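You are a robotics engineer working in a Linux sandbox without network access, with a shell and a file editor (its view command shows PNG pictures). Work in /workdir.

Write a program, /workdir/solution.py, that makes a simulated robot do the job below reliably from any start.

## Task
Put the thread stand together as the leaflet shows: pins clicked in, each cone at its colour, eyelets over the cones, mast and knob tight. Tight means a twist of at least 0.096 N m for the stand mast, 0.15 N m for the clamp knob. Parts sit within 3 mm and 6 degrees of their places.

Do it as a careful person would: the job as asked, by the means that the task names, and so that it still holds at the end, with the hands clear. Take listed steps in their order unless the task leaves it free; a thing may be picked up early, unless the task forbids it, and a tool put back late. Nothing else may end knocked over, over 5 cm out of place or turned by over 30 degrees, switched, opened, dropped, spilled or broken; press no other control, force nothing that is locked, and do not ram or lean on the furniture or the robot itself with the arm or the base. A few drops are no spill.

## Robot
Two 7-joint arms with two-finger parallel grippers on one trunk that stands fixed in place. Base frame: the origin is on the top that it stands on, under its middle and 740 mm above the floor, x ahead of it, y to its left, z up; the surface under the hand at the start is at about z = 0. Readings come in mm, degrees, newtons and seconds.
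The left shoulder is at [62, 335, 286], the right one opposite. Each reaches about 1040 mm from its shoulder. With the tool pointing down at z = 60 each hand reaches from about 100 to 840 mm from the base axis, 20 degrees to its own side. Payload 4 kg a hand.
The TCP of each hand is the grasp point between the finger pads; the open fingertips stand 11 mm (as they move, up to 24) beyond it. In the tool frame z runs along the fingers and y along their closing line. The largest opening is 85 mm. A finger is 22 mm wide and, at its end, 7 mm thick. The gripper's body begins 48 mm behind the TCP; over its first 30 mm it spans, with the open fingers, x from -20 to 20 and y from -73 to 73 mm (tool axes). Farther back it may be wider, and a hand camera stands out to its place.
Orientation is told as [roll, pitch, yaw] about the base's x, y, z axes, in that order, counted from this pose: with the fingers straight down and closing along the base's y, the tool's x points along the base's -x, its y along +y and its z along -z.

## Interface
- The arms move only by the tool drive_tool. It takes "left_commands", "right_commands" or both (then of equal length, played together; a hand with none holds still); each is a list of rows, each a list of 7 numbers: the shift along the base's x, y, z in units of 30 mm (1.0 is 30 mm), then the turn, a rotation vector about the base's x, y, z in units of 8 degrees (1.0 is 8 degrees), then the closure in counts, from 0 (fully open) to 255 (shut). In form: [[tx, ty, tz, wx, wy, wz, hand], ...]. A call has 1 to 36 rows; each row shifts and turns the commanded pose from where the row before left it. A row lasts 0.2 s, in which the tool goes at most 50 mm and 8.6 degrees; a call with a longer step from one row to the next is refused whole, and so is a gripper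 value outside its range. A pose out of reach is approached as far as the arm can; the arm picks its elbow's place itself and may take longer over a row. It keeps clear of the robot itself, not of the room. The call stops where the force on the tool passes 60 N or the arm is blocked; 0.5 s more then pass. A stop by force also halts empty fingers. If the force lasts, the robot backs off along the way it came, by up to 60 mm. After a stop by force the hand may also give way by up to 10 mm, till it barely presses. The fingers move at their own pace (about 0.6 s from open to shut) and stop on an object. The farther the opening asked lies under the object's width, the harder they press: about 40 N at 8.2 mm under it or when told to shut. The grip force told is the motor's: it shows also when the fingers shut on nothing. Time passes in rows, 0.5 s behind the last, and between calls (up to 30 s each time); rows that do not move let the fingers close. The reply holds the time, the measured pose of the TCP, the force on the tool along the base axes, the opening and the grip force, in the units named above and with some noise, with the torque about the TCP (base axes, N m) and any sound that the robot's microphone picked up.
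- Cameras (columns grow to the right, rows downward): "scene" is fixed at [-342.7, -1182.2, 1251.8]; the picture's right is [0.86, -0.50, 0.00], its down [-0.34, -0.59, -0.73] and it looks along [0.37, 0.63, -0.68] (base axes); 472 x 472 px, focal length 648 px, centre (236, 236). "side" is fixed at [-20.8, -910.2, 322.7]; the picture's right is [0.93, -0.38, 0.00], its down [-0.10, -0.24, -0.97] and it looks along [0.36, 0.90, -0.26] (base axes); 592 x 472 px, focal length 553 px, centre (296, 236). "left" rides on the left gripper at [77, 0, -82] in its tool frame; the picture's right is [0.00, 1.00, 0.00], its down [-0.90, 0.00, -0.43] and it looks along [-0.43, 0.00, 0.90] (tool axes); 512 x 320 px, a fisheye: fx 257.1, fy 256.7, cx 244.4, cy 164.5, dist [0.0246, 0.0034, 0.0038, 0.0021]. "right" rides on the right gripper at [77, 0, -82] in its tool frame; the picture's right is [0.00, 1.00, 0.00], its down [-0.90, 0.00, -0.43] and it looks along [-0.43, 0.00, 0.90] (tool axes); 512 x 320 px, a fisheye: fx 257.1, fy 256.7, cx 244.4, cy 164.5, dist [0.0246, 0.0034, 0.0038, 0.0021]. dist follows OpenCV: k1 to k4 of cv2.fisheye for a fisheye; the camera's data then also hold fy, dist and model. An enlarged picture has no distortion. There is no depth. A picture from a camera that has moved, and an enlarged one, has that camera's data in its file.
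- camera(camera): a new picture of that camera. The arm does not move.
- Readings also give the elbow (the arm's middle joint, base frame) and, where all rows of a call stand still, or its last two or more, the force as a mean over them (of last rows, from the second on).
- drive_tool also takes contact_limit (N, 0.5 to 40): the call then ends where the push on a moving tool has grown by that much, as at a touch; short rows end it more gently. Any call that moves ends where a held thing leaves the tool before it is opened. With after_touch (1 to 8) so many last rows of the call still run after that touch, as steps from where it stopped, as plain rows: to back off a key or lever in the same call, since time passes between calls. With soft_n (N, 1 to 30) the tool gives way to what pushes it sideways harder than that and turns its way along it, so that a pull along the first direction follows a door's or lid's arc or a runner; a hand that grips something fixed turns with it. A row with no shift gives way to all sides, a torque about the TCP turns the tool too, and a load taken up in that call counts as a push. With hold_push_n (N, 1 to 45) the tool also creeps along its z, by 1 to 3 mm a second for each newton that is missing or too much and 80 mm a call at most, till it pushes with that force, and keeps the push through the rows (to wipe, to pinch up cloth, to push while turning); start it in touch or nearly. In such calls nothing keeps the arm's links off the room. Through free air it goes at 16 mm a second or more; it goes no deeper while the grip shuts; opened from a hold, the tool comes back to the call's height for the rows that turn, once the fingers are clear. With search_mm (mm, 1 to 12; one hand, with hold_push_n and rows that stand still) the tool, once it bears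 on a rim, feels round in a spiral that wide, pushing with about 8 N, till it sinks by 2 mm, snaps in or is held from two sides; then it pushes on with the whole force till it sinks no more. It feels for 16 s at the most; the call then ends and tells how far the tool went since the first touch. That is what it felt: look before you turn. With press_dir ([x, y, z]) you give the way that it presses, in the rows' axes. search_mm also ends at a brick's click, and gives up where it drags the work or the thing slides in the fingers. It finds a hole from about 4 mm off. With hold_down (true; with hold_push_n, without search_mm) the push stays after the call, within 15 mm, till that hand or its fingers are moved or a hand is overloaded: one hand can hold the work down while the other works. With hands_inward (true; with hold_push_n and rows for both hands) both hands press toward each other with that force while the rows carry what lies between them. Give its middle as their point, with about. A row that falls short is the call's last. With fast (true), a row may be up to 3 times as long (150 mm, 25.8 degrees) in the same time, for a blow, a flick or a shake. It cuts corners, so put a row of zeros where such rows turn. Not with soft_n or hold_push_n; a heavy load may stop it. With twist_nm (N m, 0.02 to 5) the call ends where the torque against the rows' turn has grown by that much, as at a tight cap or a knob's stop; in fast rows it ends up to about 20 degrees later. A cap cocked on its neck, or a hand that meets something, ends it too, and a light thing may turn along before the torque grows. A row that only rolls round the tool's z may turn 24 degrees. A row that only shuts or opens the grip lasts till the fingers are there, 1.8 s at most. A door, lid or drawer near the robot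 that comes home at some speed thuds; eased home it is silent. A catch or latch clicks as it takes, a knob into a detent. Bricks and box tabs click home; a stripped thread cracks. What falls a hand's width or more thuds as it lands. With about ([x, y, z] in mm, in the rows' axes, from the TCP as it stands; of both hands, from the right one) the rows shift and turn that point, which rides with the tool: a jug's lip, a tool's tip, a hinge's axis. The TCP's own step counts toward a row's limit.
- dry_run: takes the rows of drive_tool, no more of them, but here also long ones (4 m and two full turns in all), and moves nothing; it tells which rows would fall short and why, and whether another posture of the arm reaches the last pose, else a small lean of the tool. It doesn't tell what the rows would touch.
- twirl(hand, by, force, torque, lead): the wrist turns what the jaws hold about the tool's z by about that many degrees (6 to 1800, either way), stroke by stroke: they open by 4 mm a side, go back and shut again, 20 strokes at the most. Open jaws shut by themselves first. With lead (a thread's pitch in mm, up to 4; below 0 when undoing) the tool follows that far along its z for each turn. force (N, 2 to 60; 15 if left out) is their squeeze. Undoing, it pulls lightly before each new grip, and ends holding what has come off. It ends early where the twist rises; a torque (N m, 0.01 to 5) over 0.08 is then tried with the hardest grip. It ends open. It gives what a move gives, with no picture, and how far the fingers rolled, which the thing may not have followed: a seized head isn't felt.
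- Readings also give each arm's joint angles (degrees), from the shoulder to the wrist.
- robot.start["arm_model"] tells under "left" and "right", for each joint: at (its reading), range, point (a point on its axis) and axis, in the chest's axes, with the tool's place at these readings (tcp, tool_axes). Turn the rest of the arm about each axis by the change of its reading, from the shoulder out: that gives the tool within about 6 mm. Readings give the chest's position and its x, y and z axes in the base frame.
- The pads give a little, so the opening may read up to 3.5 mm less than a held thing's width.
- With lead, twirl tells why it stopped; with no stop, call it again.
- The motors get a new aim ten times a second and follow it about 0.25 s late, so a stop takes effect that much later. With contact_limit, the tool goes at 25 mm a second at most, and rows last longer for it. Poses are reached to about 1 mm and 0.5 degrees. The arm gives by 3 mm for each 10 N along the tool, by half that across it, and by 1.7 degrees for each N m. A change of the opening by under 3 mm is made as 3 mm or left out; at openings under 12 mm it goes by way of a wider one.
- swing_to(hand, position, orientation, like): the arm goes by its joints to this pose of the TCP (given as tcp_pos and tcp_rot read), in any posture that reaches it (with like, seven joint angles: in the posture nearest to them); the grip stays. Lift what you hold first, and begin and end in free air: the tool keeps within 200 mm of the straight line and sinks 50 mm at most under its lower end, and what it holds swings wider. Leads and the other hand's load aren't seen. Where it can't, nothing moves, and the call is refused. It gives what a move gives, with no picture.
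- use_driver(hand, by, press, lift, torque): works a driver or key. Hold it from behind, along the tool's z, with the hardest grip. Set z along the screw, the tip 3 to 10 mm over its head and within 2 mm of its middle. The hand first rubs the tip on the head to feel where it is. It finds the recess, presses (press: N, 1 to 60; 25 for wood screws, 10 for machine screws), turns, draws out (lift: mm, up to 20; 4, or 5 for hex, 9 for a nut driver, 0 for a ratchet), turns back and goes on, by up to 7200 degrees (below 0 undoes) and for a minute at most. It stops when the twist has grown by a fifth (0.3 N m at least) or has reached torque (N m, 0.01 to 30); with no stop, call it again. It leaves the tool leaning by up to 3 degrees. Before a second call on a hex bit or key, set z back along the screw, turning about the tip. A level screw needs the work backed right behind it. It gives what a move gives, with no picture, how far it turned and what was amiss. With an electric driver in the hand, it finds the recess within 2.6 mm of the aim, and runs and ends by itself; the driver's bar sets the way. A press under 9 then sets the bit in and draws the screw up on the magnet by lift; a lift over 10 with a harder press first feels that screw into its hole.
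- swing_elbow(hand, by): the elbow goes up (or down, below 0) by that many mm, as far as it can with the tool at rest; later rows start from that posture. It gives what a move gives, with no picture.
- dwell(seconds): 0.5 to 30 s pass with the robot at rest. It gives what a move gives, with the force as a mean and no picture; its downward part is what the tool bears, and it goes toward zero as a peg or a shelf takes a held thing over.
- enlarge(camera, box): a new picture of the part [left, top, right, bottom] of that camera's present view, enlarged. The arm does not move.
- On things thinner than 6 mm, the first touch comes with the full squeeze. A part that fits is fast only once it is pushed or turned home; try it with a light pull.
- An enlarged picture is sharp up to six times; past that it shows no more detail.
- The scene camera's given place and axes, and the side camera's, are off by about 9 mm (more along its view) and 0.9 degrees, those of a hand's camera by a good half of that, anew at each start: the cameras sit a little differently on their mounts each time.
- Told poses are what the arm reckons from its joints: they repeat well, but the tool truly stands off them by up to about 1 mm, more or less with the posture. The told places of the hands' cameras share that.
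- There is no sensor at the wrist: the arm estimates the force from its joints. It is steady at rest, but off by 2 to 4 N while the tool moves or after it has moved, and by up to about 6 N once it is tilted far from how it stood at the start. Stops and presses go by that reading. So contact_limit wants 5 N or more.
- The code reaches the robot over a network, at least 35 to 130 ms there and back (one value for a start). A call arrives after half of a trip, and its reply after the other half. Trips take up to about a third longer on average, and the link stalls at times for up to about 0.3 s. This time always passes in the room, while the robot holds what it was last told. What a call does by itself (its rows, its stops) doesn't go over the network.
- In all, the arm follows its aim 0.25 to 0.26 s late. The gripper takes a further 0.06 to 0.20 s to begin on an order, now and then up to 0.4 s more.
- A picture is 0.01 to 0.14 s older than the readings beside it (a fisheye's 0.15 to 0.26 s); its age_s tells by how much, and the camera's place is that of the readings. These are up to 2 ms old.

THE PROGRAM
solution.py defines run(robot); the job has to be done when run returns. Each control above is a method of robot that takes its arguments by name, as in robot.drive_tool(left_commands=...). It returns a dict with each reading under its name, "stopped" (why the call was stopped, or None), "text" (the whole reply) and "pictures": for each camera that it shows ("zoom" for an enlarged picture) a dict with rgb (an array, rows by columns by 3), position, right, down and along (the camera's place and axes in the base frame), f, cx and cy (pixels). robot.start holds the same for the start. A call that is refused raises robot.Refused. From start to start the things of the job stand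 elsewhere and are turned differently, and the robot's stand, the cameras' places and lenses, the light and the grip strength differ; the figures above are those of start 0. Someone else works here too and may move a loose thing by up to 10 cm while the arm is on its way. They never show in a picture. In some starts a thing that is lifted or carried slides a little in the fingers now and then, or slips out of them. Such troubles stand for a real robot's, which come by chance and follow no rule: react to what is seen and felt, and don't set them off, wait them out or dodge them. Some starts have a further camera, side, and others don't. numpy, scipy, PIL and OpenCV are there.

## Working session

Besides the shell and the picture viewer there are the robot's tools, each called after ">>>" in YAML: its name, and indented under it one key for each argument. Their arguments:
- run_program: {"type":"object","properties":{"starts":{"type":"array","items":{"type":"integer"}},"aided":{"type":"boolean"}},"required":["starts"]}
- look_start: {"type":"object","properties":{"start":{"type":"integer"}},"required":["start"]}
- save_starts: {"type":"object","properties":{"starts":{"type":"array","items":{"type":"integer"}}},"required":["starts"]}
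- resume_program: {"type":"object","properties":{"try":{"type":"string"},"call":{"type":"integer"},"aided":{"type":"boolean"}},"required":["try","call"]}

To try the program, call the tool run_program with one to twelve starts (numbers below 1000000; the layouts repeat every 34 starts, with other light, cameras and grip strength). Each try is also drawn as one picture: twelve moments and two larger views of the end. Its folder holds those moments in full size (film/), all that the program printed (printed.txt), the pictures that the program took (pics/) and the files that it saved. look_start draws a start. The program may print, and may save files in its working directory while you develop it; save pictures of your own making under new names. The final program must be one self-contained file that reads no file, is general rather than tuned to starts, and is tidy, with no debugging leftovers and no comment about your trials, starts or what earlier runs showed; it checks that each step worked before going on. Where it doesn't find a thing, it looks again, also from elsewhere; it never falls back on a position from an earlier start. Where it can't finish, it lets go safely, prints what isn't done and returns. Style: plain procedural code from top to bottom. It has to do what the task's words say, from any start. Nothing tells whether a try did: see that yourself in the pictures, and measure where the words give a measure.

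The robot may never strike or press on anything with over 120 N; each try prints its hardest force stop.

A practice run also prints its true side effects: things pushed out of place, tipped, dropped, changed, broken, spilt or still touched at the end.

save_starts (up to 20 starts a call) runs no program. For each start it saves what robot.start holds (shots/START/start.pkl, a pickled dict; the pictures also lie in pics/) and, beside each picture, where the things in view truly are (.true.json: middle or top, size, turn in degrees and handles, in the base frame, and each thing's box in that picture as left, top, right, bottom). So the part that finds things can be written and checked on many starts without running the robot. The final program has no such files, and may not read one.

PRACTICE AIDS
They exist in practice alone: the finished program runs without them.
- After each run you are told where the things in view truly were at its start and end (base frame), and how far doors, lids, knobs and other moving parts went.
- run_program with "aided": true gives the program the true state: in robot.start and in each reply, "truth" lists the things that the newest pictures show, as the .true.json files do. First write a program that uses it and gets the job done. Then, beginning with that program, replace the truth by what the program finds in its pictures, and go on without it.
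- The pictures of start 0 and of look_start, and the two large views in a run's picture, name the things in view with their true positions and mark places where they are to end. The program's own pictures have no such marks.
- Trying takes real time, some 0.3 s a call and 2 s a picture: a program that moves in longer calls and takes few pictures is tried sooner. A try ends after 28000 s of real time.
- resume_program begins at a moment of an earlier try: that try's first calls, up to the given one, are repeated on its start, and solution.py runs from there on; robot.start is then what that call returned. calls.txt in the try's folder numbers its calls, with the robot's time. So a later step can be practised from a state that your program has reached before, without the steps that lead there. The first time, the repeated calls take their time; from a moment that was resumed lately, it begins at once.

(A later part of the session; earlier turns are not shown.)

```bash
cd /workdir && ls && wc -l src/*.py && cat build.sh
```

```text
__pycache__
build.sh
dev
pics
runs
shots
solution.py
src
src_ctx4
start0
tmp
   14 src/00_head.py
  106 src/10_motion.py
   49 src/20_camera.py
  184 src/30_fit.py
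  109 src/35_shapes.py
   31 src/40_calibrate.py
  159 src/45_table.py
  181 src/50_space.py
   80 src/55_moves.py
  227 src/60_search.py
   38 src/65_grip.py
  132 src/68_plan.py
  136 src/70_handle.py
  262 src/80_steps.py
 1708 total
#!/bin/bash
# build.sh [dev extra files...]: without arguments the final program
cd /workdir; cat src/*.py "$@" > solution.py; python3 -m py_compile solution.py && wc -l solution.py
```

```bash
cd /workdir && cat src/00_head.py src/10_motion.py src/20_camera.py
```

```text
import contextlib
import itertools
import math

import cv2
import numpy as np
from scipy.optimize import least_squares
from scipy.spatial import cKDTree
from scipy.spatial.transform import Rotation

HANDS = ("left", "right")
DOWN = np.diag([-1.0, 1.0, -1.0])
UP = np.array([0.0, 0.0, 1.0])
UPPER_ARM, FOREARM, WRIST = 421.0, 314.0, 309.5


class Mishap(Exception):
    """A step did not go as planned."""


def unit(v):
    return v / np.linalg.norm(v, axis=-1, keepdims=True)


def wrap(angle):
    return (angle + 180.0) % 360.0 - 180.0


def heading(v):
    return math.degrees(math.atan2(v[1], v[0]))


def turn(vector):
    """Rotation matrix of a rotation vector given in degrees."""
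    return cv2.Rodrigues(np.radians(np.asarray(vector, float)))[0]


def upright(x, y, z=0.0, yaw=0.0):
    """A pose: a place and the axes there."""
    return np.array([x, y, z], float), turn([0, 0, yaw])


def into(pose, points):
    return (points - pose[0]) @ pose[1]


def out_of(pose, points):
    return points @ pose[1].T + pose[0]


def joined(outer, inner):
    return out_of(outer, inner[0]), outer[1] @ inner[1]


def relative(outer, pose):
    return into(outer, pose[0]), outer[1].T @ pose[1]


def shifted(pose, shift):
    return pose[0] + shift, pose[1]


def tool_axes(yaw, pitch=0.0, roll=0.0):
    return turn([0, 0, yaw]) @ turn([0, pitch, 0]) @ turn([roll, 0, 0]) @ DOWN


def tool_angles(axes):
    """Yaw, pitch and roll of the tool's axes."""
    axes = axes @ DOWN
    return heading(axes[:, 0]), -math.degrees(math.asin(np.clip(axes[2, 0], -1, 1))), heading(axes[2, :0:-1])


def call(job, control, **arguments):
    try:
        reply = getattr(job["robot"], control)(**arguments)
    except job["robot"].Refused as refusal:
        raise Mishap(f"{control} was refused: {refusal}") from refusal
    if "left_tcp_pos" in reply:
        job["now"] = reply
    job["heard"] += " ".join(line for line in reply["text"].splitlines() if line.startswith("heard"))
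    return reply


def tool_pose(job, hand):
    roll, pitch, yaw = job["now"][hand + "_tcp_rot"]
    return np.array(job["now"][hand + "_tcp_pos"], float), tool_axes(yaw, pitch, roll)


def aimed_pose(job, hand):
    """Where the next rows start from: the last pose asked for, or after a stop the measured one."""
    return job["aim"][hand] or tool_pose(job, hand)


def drive(job, hand, poses, still=0, step=40.0, **options):
    """Lead the tool through the poses in straight pieces, then stand for some rows."""
    place, axes = aimed_pose(job, hand)
    rows = []
    for next_place, next_axes in poses:
        shift = next_place - place
        twist = Rotation.from_matrix(next_axes @ axes.T).as_rotvec(degrees=True)
        count = max(1, math.ceil(max(np.linalg.norm(shift) / step, np.linalg.norm(twist) / 8.0)))
        rows += [[*(shift / 30.0 / count).tolist(), *(twist / 8.0 / count).tolist(), job["closure"][hand]]] * count
        place, axes = next_place, next_axes
    rows += [[0.0] * 6 + [job["closure"][hand]]] * still
    for first in range(0, len(rows), 36):
        reply = call(job, "drive_tool", **{hand + "_commands": rows[first:first + 36]}, **options)
        if reply["stopped"]:
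            break
    kept = not reply["stopped"] and "hold_push_n" not in options and "out of reach" not in reply["text"]
    job["aim"][hand] = (place, axes) if kept else None
    return reply


def closure_for(opening):
    return float(np.interp(opening, [0.0, 7.9, 18.0, 25.2, 85.2], [255.0, 230.0, 200.0, 180.0, 0.0]))


def set_opening(job, hand, opening):
    job["closure"][hand] = closure_for(opening)
    return drive(job, hand, [], still=4)


def told_place(picture):
    return np.array(picture["position"], float), np.stack([picture["right"], picture["down"], picture["along"]], axis=1)


def camera_of(picture, mount):
    """The picture's camera, corrected by how it truly sits on its mount."""
    axes = told_place(picture)[1]
    return {"place": picture["position"] + axes @ mount[:3], "axes": axes @ turn(mount[3:]),
            "focus": np.array([picture["f"], picture.get("fy", picture["f"])]),
            "centre": np.array([picture["cx"], picture["cy"]]) - 0.5, "dist": picture.get("dist")}


def project(camera, points):
    seen = (points - camera["place"]) @ camera["axes"]
    if camera["dist"] is None:
        scale = 1.0 / np.maximum(seen[..., 2], 1e-6)
    else:
        aside = np.maximum(np.hypot(seen[..., 0], seen[..., 1]), 1e-9)
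        angle = np.minimum(np.arctan2(aside, seen[..., 2]), 1.6)
        scale = angle * np.polyval([*camera["dist"][::-1], 1.0], angle ** 2) / aside
    return seen[..., :2] * scale[..., None] * camera["focus"] + camera["centre"]


def hand_camera(job, hand, pose=None):
    """The hand's camera with the tool at a pose, or where it is now, without taking a picture."""
    pose = pose or tool_pose(job, hand)
    picture = job["lens"][hand]
    camera = camera_of(picture, job["mount"][hand])
    return dict(camera, place=out_of(pose, into(picture["tool"], camera["place"])),
                axes=pose[1] @ picture["tool"][1].T @ camera["axes"])


def take_picture(job, hand, points=None, margin=0.0):
    """A picture from the hand: its whole view, or enlarged to show the points with a margin in mm."""
    if points is None:
        picture = call(job, "camera", camera=hand)["pictures"][hand]
    else:
        camera = hand_camera(job, hand)
        points = np.atleast_2d(points)
        pixels = project(camera, points)
        reach = margin * camera["focus"][0] / np.linalg.norm(points - camera["place"], axis=1)[:, None]
        low = np.clip((pixels - reach).min(axis=0), [30, 0], [420, 280])
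        high = np.clip((pixels + reach).max(axis=0), low + 40, [460, 320])
        picture = call(job, "enlarge", camera=hand, box=[int(v) for v in (*low, *high)])["pictures"]["zoom"]
    lens = job["lens"].get(hand)
    tool = joined(told_place(picture), relative(told_place(lens), lens["tool"])) if lens else tool_pose(job, hand)
    return dict(picture, hand=hand, tool=tool, opening=job["now"][hand + "_opening"])
```

```bash
cd /workdir && cat src/30_fit.py src/35_shapes.py src/40_calibrate.py
```

```text
def circle(centre, radius, count=48, start=0.0, span=360.0):
    """Points and tangents of a level circle or arc."""
    angle = np.radians(start + span * (np.arange(count) + 0.5) / count)
    outward = np.stack([np.cos(angle), np.sin(angle), 0 * angle], axis=1)
    return np.hstack([np.asarray(centre, float) + radius * outward, np.cross(UP, outward)])


def line(start, end, spacing):
    start, end = np.array(start, float), np.array(end, float)
    count = max(1, round(np.linalg.norm(end - start) / spacing))
    points = start + (end - start) * (np.arange(count)[:, None] + 0.5) / count
    return np.hstack([points, np.tile(unit(end - start), (count, 1))])


def hidden_by_part(profile, points, eye, margin):
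    """Which points (in the part's frame) lie behind a turned part as seen from the eye."""
    radii, heights = np.array(profile, float).T
    levels = np.linspace(heights[0] + 0.2, heights[-1] - 0.2, 50)
    rays = eye - points
    share = (levels - points[:, 2:]) / np.where(np.abs(rays[:, 2:]) < 1e-6, 1e-6, rays[:, 2:])
    aside = np.linalg.norm(points[:, None, :2] + share[..., None] * rays[:, None, :2], axis=2)
    return ((share > 0) & (share < 1) & (aside < np.interp(levels, heights, radii) + margin)).any(axis=1)


def hidden_by_box(low, high, points, eye):
    rays = np.where(np.abs(eye - points) < 1e-6, 1e-6, eye - points)
    a, b = (np.array(low) - points) / rays, (np.array(high) - points) / rays
    return np.maximum(np.minimum(a, b).max(axis=1), 0.0) < np.minimum(np.maximum(a, b).min(axis=1), 1.0)


def fingertip(opening):
    """How far the fingertips stand beyond the TCP at an opening."""
    return math.sqrt(57.5 ** 2 - (opening / 2.0 - 5.5) ** 2) - 33.0


def gripper_boxes(opening):
    """The fingers, their links and the body as boxes in the tool's frame."""
    half, tip = min(opening, 85.0) / 2.0, fingertip(min(opening, 85.0))
    fingers = [([-11, half, tip - 40], [11, half + 13.5, tip]), ([-19, half + 2, -66], [19, half + 34, tip - 40]),
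               ([-19, 20, -92], [19, 66 + half / 4.5, -62])]
    fingers = [box for low, high in fingers for box in ((low, high), ([low[0], -high[1], low[2]], [high[0], -low[1], high[2]]))]
    return np.array(fingers + [([-20, -42, -100], [20, 42, -48])], float)


def hidden_by_fingers(picture, points, eye):
    points, eye = into(picture["tool"], points), into(picture["tool"], eye)
    return np.any([hidden_by_box(low - [1.5, 0.8, 1.5], high + [1.5, 0.8, 1.5], points, eye)
                   for low, high in gripper_boxes(picture["opening"])], axis=0)


def turned_outline(shape, eye):
    """Edges that a turned part shows to an eye, both in the part's frame: its silhouette and its rings."""
    profile = np.array([(0.0, shape["profile"][0][1]), *shape["profile"], (0.0, shape["profile"][-1][1])], float)
    steps = np.diff(profile, axis=0)
    normals = unit(np.stack([steps[:, 1], -steps[:, 0]], axis=1))
    limit = (normals[:, 0] * profile[:-1, 0] + normals[:, 1] * (profile[:-1, 1] - eye[2]))
    lean = normals[:, 0] * math.hypot(eye[0], eye[1])
    edges = [circle([0, 0, z], r) for r, z in shape["rings"]]
    for k in range(1, len(steps)):
        if tuple(profile[k]) not in shape["rings"]:
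            rim = circle([0, 0, profile[k, 1]], profile[k, 0], 64)
            toward = np.cos(np.arctan2(rim[:, 1], rim[:, 0]) - math.atan2(eye[1], eye[0]))
            edges.append(rim[(lean[k - 1] * toward > limit[k - 1]) != (lean[k] * toward > limit[k])])
        if abs(limit[k]) < abs(lean[k]):
            for side in (-1, 1):
                outward = turn([0, 0, heading(eye) + side * math.degrees(math.acos(limit[k] / lean[k]))])[:, 0]
                edges.append(line(*[r * outward + z * UP for r, z in profile[k:k + 2]], 2.0))
    edges = np.vstack(edges)
    return edges[~hidden_by_part(shape["profile"], edges[:, :3], eye, -0.25)]


def visible_edges(picture, camera, shape, pose, screens):
    """The shape's edges (in its own frame) that show in the picture; screens are other turned parts."""
    edges = shape["edges"] if "edges" in shape else turned_outline(shape, into(pose, camera["place"]))
    for kind, foot in shape.get("bears", ()):
        edges = np.vstack([edges, turned_outline(SHAPES[kind], into(pose, camera["place"]) - foot)[::2] + [*foot, 0, 0, 0]])
    points = out_of(pose, edges[:, :3])
    pixels = project(camera, points)
    keep = (pixels > 6).all(axis=1) & (pixels < np.array(picture["rgb"].shape[1::-1]) - 7).all(axis=1)
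    keep &= ~hidden_by_fingers(picture, points, camera["place"])
    for other, where in screens:
        keep &= ~hidden_by_part(other["profile"], into(where, points), into(where, camera["place"]), 1.5)
    return edges[keep]


def edge_pixels(camera, edges, pose):
    pixels = project(camera, out_of(pose, edges[:, :3]))
    along = unit(project(camera, out_of(pose, edges[:, :3] + 0.1 * edges[:, 3:])) - pixels + 1e-9)
    return pixels, along[:, ::-1] * [1, -1]


def sample(image, pixels):
    flat = pixels.reshape(-1, pixels.shape[-2], 2).astype(np.float32)
    values = [cv2.remap(image, flat[k:k + 30000], None, cv2.INTER_LINEAR, borderMode=cv2.BORDER_REPLICATE)
              for k in range(0, len(flat), 30000)]
    return np.concatenate(values).reshape(pixels.shape[:-1] + image.shape[2:])


def slopes(picture, blur):
    """Slopes of brightness and two colour differences along the picture's axes, relative to the brightness."""
    blur, known = round(2.0 * blur) / 2.0, picture.setdefault("slopes", {})
    if blur not in known:
        rgb = cv2.GaussianBlur(picture["rgb"].astype(np.float32), (0, 0), blur)
        mixed = rgb @ np.float32([[0.33, -1.0, -0.5], [0.34, 0.0, 1.0], [0.33, 1.0, -0.5]])
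        level = cv2.blur(cv2.blur(mixed[..., 0], (61, 61)), (61, 61))[..., None] + 15.0
        known[blur] = [cv2.Sobel(mixed, cv2.CV_32F, dx, 1 - dx) * (blur / 3.2) / level for dx in (1, 0)]
    return known[blur]


def contrast(slope, pixels, normals):
    """Size of the step across the normals at the pixels."""
    return np.linalg.norm(sample(slope[0], pixels) * normals[..., :1] + sample(slope[1], pixels) * normals[..., 1:], axis=-1)


def nearest_edges(slope, pixels, normals, reach):
    """Offset along each normal to the best edge within reach, and that edge's contrast."""
    offsets = np.linspace(-reach, reach, int(4 * reach) + 1)
    across = pixels[:, None] + offsets[:, None] * normals[:, None]
    strength = np.mean([contrast(slope, across + k * normals[:, None, ::-1] * [1, -1], normals[:, None])
                        for k in (-1.5, 0.0, 1.5)], axis=0)
    peak = (strength[:, 1:-1] >= strength[:, :-2]) & (strength[:, 1:-1] >= strength[:, 2:])
    best = 1 + (np.sqrt(strength[:, 1:-1]) * peak * np.exp(-(offsets[1:-1] / reach) ** 2)).argmax(axis=1)
    before, at, after = (strength[np.arange(len(best)), best + k] for k in (-1, 0, 1))
    fine = np.clip(0.5 * (before - after) / np.minimum(before - 2 * at + after, -1e-9), -0.5, 0.5)
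    return offsets[best] + fine * (offsets[1] - offsets[0]), at * peak.any(axis=1)


def nudged(pose, change):
    """The pose shifted by change[:3] and turned about its origin by change[3:]."""
    return pose[0] + change[:3], turn(change[3:]) @ pose[1]


def about(axis, point, pose):
    """The freedom of a pose to turn round an axis through a point."""
    return np.r_[np.radians(np.cross(axis, pose[0] - point)), axis]


def search_pose(job, pictures, shape, pose, freedoms, grids, screens=()):
    """The pose on a grid of changes along the freedoms at which the shape's edges show best."""
    changes = np.stack(np.meshgrid(*grids), axis=-1).reshape(-1, len(grids)) @ freedoms
    turns = Rotation.from_rotvec(changes[:, 3:], degrees=True).as_matrix()
    score = np.zeros(len(changes))
    for picture in pictures:
        camera = camera_of(picture, job["mount"][picture["hand"]])
        edges = visible_edges(picture, camera, shape, pose, screens)
        edges = edges[::1 + len(edges) // 250]
        if len(edges) < 8:
            continue
        scale = camera["focus"][0] / np.linalg.norm(pose[0] - camera["place"])
        slope = slopes(picture, max(1.0, 0.4 * scale * (grids[0][1] - grids[0][0])))
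        points = (edges[:, :3] @ pose[1].T) @ turns.transpose(0, 2, 1) + (pose[0] + changes[:, None, :3])
        strength = contrast(slope, project(camera, points), edge_pixels(camera, edges, pose)[1])
        score += np.tanh(strength / 0.15).sum(axis=1)
    return nudged(pose, changes[score.argmax()])


def refine_pose(job, pictures, shape, pose, freedoms, screens=(), reach=2.0):
    """Fit the shape's edges to the pictures. Gives the pose and the share of the edges that were met."""
    views = [(p, camera_of(p, job["mount"][p["hand"]]), slopes(p, 1.0)) for p in pictures]
    share = 0.0
    for narrowing in (1.0, 0.7, 0.5, 0.35, 0.25, 0.25):
        rows, misses, weights, met = [], [], [], []
        for picture, camera, slope in views:
            edges = visible_edges(picture, camera, shape, pose, screens)
            if len(edges) < 8:
                continue
            pixels, normals = edge_pixels(camera, edges, pose)
            scale = camera["focus"][0] / np.linalg.norm(pose[0] - camera["place"])
            window = max(2.5, reach * narrowing * scale)
            offset, strength = nearest_edges(slope, pixels, normals, window)
            moved = [project(camera, out_of(nudged(pose, 0.1 * way), edges[:, :3])) - pixels for way in freedoms]
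            rows.append(10.0 * (np.array(moved) * normals).sum(axis=2).T)
            misses.append(offset)
            weights.append(np.tanh(strength / 0.1) ** 2 / (1.0 + (offset / (0.4 * window)) ** 2))
            met.append((np.abs(offset) < max(1.2, 0.3 * scale)) & (strength > 0.04))
        if not rows:
            return pose, 0.0
        rows, misses, weights = np.vstack(rows), np.concatenate(misses), np.concatenate(weights)
        weighted = rows.T * weights
        step = np.linalg.solve(weighted @ rows + 0.5 * np.eye(len(freedoms)), weighted @ misses)
        pose, share = nudged(pose, step @ freedoms), float(np.concatenate(met).mean())
    return pose, share


def base_edges():
    edges = [line([-152, y, 20], [152, y, 20], 5) for y in (-44, 72)]
    edges += [line([x, -31, 20], [x, 59, 20], 4) for x in (-165, 165)]
    edges += [circle([x, y, 20], 13, 6, start, 90)
              for x, y, start in ((152, 59, 0), (-152, 59, 90), (-152, -31, 180), (152, -31, 270))]
    for x in SEATS:
        edges += [circle([x, 0, 20], 4.5, 32), line([x - 15, -33, 20], [x + 15, -33, 20], 2)]
        edges += [line([x + side, -34, 20], [x + side, -43, 20], 1.5) for side in (-16, 16)]
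    return np.vstack(edges)


def bar_edges():
    """The guide bar's top edges, about the hub's axis."""
    edges = [circle([0, 0, 9.7], 3.4, 32), circle([0, 0, 9.7], 13, 40, -55, 290)]
    for side in (-1, 1):
        edges += [line([7 * side, -36, 9.7], [7 * side, -13, 9.7], 2),
                  line([9 * side, -37.7, 9.7], [128 * side, -37.7, 9.7], 5),
                  line([0, -47.8, 9.7], [28 * side, -47.8, 9.7], 4),
                  line([52 * side, -47.8, 9.7], [108 * side, -47.8, 9.7], 5)]
    for x in SEATS:
        edges += [circle([x, -56, 8], 8.5, 28, 120, 300), circle([x, -56, 8], 3.5, 20)]
    return np.vstack(edges)


def frame_edges(corners, spacing):
    return np.vstack([line(a, b, spacing) for a, b in zip(corners, corners[1:] + corners[:1])])


def box_points(low, high, spacing=8.0):
    steps = [np.linspace(a, b, 1 + math.ceil((b - a) / spacing)) for a, b in zip(low, high)]
    return np.stack(np.meshgrid(*steps), axis=-1).reshape(-1, 3)


def ring(radius, height, count=12):
    return circle([0, 0, height], radius, count)[:, :3]


def turned_part(profile, rings, patches=(), tilts=()):
    """A part made by turning a profile of (radius, height) pairs about its upright axis, and the tilts it can rest at."""
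    radii, heights = np.array(profile, float).T
    levels = np.linspace(heights[0], heights[-1], 2 + int(heights[-1] / 8))
    solid = [ring(r, z, 4 + 2 * int(0.35 * r)) for r, z in zip(np.interp(levels, heights, radii), levels)]
    solid += [ring(radii[-1] / 2, heights[-1], 6), ring(radii[0] / 3, 0, 6)]
    return {"round": True, "profile": profile, "rings": rings, "patches": patches, "tilts": tilts, "solid": np.vstack(solid),
            "blocks": np.array([[0, 0, 0, 0, 0, heights[-1], radii.max()]])}


def boxy_part(edges, boxes, patches):
    return {"edges": edges, "patches": patches, "tilts": (0,), "solid": np.vstack([box_points(*box) for box in boxes]),
            "blocks": np.array([[*low, *high, 0.0] for low, high in boxes])}


def leaning(points):
    """Points on the leaflet's easel, given as if it stood upright."""
    return points + 0.6 * points[:, 2:] * [0, 1, 0]


def thread_cone(colour):
    return turned_part([(27, 0), (27.3, 8), (20.4, 92), (12.4, 98.5), (11.8, 108)], [(11.8, 108), (7.4, 108)],
                       [(colour, ring(14, 20)), (colour, ring(12, 50)), ("wood", ring(38, 0))], (0, 95, 80))


def steel(length):
    return [(material, line([0, 0, 4], [0, 0, length - 4], length / 14)[:, :3]) for material in ("grey", "dark")]


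SEATS = (-120.0, -40.0, 40.0, 120.0)
COLOURS = ("red", "green", "yellow", "blue")
RACK_PINS = (0.0, 45.0, 90.0, 135.0)
RACK_MAST = 195.0
SHAPES = {
    "base": boxy_part(base_edges(), [([-165, -44, 12], [165, 72, 20]), ([-4, 52, 20], [4, 60, 34])],
                      [("white", box_points([-150, -20, 20], [150, 60, 20], 40)),
                       ("wood", frame_edges([[-177, -56, 0], [177, -56, 0], [177, 84, 0], [-177, 84, 0]], 25)[:, :3]),
                       ("coloured", np.vstack([box_points([x - 8, -38, 20], [x + 8, -38, 20]) for x in SEATS]))]),
    "leaflet": {"edges": frame_edges([[-219, 2, 3], [219, 2, 3], [219, 153, 255], [-219, 153, 255]], 8),
                "solid": np.vstack([leaning(box_points([-219, 0, 0], [219, 0, 255], 10)),
                                    box_points([-215, 20, 4], [215, 200, 4], 15), box_points([-130, 170, 0], [130, 170, 240], 20)]),
                "patches": [("grey", leaning(box_points([-205, 0, 15], [205, 0, 15], 30))),
                            ("grey", leaning(box_points([-205, 0, 80], [205, 0, 240], 85))),
                            ("wood", box_points([-205, -12, 0], [205, -12, 0], 30)),
                            ("wood", box_points([-232, 0, 0], [-232, 60, 0], 20)),
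                            ("wood", box_points([232, 0, 0], [232, 60, 0], 20))]},
    "rack": boxy_part(np.vstack([frame_edges([[-25, -20, 30], [225, -20, 30], [225, 20, 30], [-25, 20, 30]], 4)]),
                      [([-25, -20, 0], [225, 20, 30]), ([-50, -12, 0], [250, 12, 5])],
                      [("rack", box_points([-15, -11, 30], [215, 11, 30], 22)),
                       ("wood", box_points([-15, -32, 0], [215, 32, 0], 64)),
                       ("dark", np.array([[RACK_MAST, 0, 184]])), ("grey", np.array([[-37, 0, 0], [237, 0, 0]]))]),
    "bar": boxy_part(bar_edges(), [([-130, -65, 2], [130, -38, 10]), ([-13, -38, 2], [13, 13, 10])],
                     [("dark", box_points([-120, -43, 9], [120, -43, 9], 20)), ("dark", box_points([0, -30, 9], [0, 6, 9])),
                      ("wood", np.array([[x, y, 0] for x in (-90, -70, -22, 22, 70, 90) for y in (-58, -27)]))]),
    "pad": turned_part([(28.9, 0), (28.9, 8), (27.9, 9)], [(4.5, 9)],
                       [("dark", ring(12, 9)), ("dark", ring(23, 9)), ("wood", ring(37, 0))], (0, 20)),
    "knob": turned_part([(12.8, 0), (12.8, 16.5)], [], [("dark", ring(7, 9)), ("wood", ring(21, 0))], (0, 90)),
    "insert": turned_part([(17, 0), (17, 12), (12.5, 40), (9, 44)], [(4.5, 44)],
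                          [("white", ring(9, 20)), ("white", ring(6, 30)), ("wood", ring(26, 0))], (0, 99, 180)),
    "pin": turned_part([(3, 0), (4, 1), (4, 99), (3, 100)], [(3, 100)], steel(100), (90, 78)),
    "mast": turned_part([(8, 0), (8, 160), (8.35, 160.1), (8.35, 196), (8, 196.1), (8, 200), (3, 200.1), (3, 221), (2.1, 222)],
                        [(8.35, 160.1), (8.35, 196), (8, 200), (2.1, 222)], steel(200), (90, 83, 97)),
    **{colour + " cone": thread_cone(colour) for colour in COLOURS},
}
SHAPES["rack"]["bears"] = [("pin", np.array([x, 0, 6.0])) for x in RACK_PINS] + [("mast", np.array([RACK_MAST, 0, 6.0]))]
for plain in ("leaflet", "rack", "bar", "base"):
    SHAPES[plain]["plainness"] = 0.7
ON_TABLE = np.eye(6)[[0, 1]]
TURNING_ON_TABLE = np.eye(6)[[0, 1, 5]]
BASE_TOP = 20.0


def fit_mount(job, hand, pictures, base):
    """Correct how the hand's camera sits, so that all its pictures agree on one base.

    Gives that base and the mean miss of its outline in pixels."""
    shape, sights = SHAPES["base"], []
    for picture in pictures:
        pose, share = refine_pose(job, [picture], shape, base, TURNING_ON_TABLE)
        if share < 0.8:
            along = np.r_[picture["along"], 0, 0, 0]
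            for width, count in ((24.0, 13), (6.0, 9)):
                shifts, turns = np.linspace(-width, width, count), np.linspace(-width, width, 5) / 6.0
                pose = search_pose(job, [picture], shape, base if width > 6 else pose, np.vstack([TURNING_ON_TABLE, along]),
                                   [shifts, shifts, turns, 6.0 * turns])
        pose, share = refine_pose(job, [picture], shape, pose, np.eye(6), reach=4.0)
        camera = camera_of(picture, job["mount"][hand])
        points = visible_edges(picture, camera, shape, pose, ())[::4, :3]
        if share > 0.5:
            sights.append((picture, points, project(camera, out_of(pose, points))))
    if not sights:
        return base, np.inf

    def misses(values):
        pose = nudged(base, values[6:] @ TURNING_ON_TABLE)
        found = [project(camera_of(picture, values[:6]), out_of(pose, points)) - pixels for picture, points, pixels in sights]
        return np.concatenate([np.vstack(found).ravel(), values[:6] / [3.0, 3.0, 6.0, 0.3, 0.3, 0.3]])

    fit = least_squares(misses, np.r_[job["mount"][hand], 0, 0, 0], loss="soft_l1")
    job["mount"][hand] = fit.x[:6]
    return nudged(base, fit.x[6:] @ TURNING_ON_TABLE), np.abs(fit.fun[:-6]).mean() * len(pictures) / len(sights)
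```

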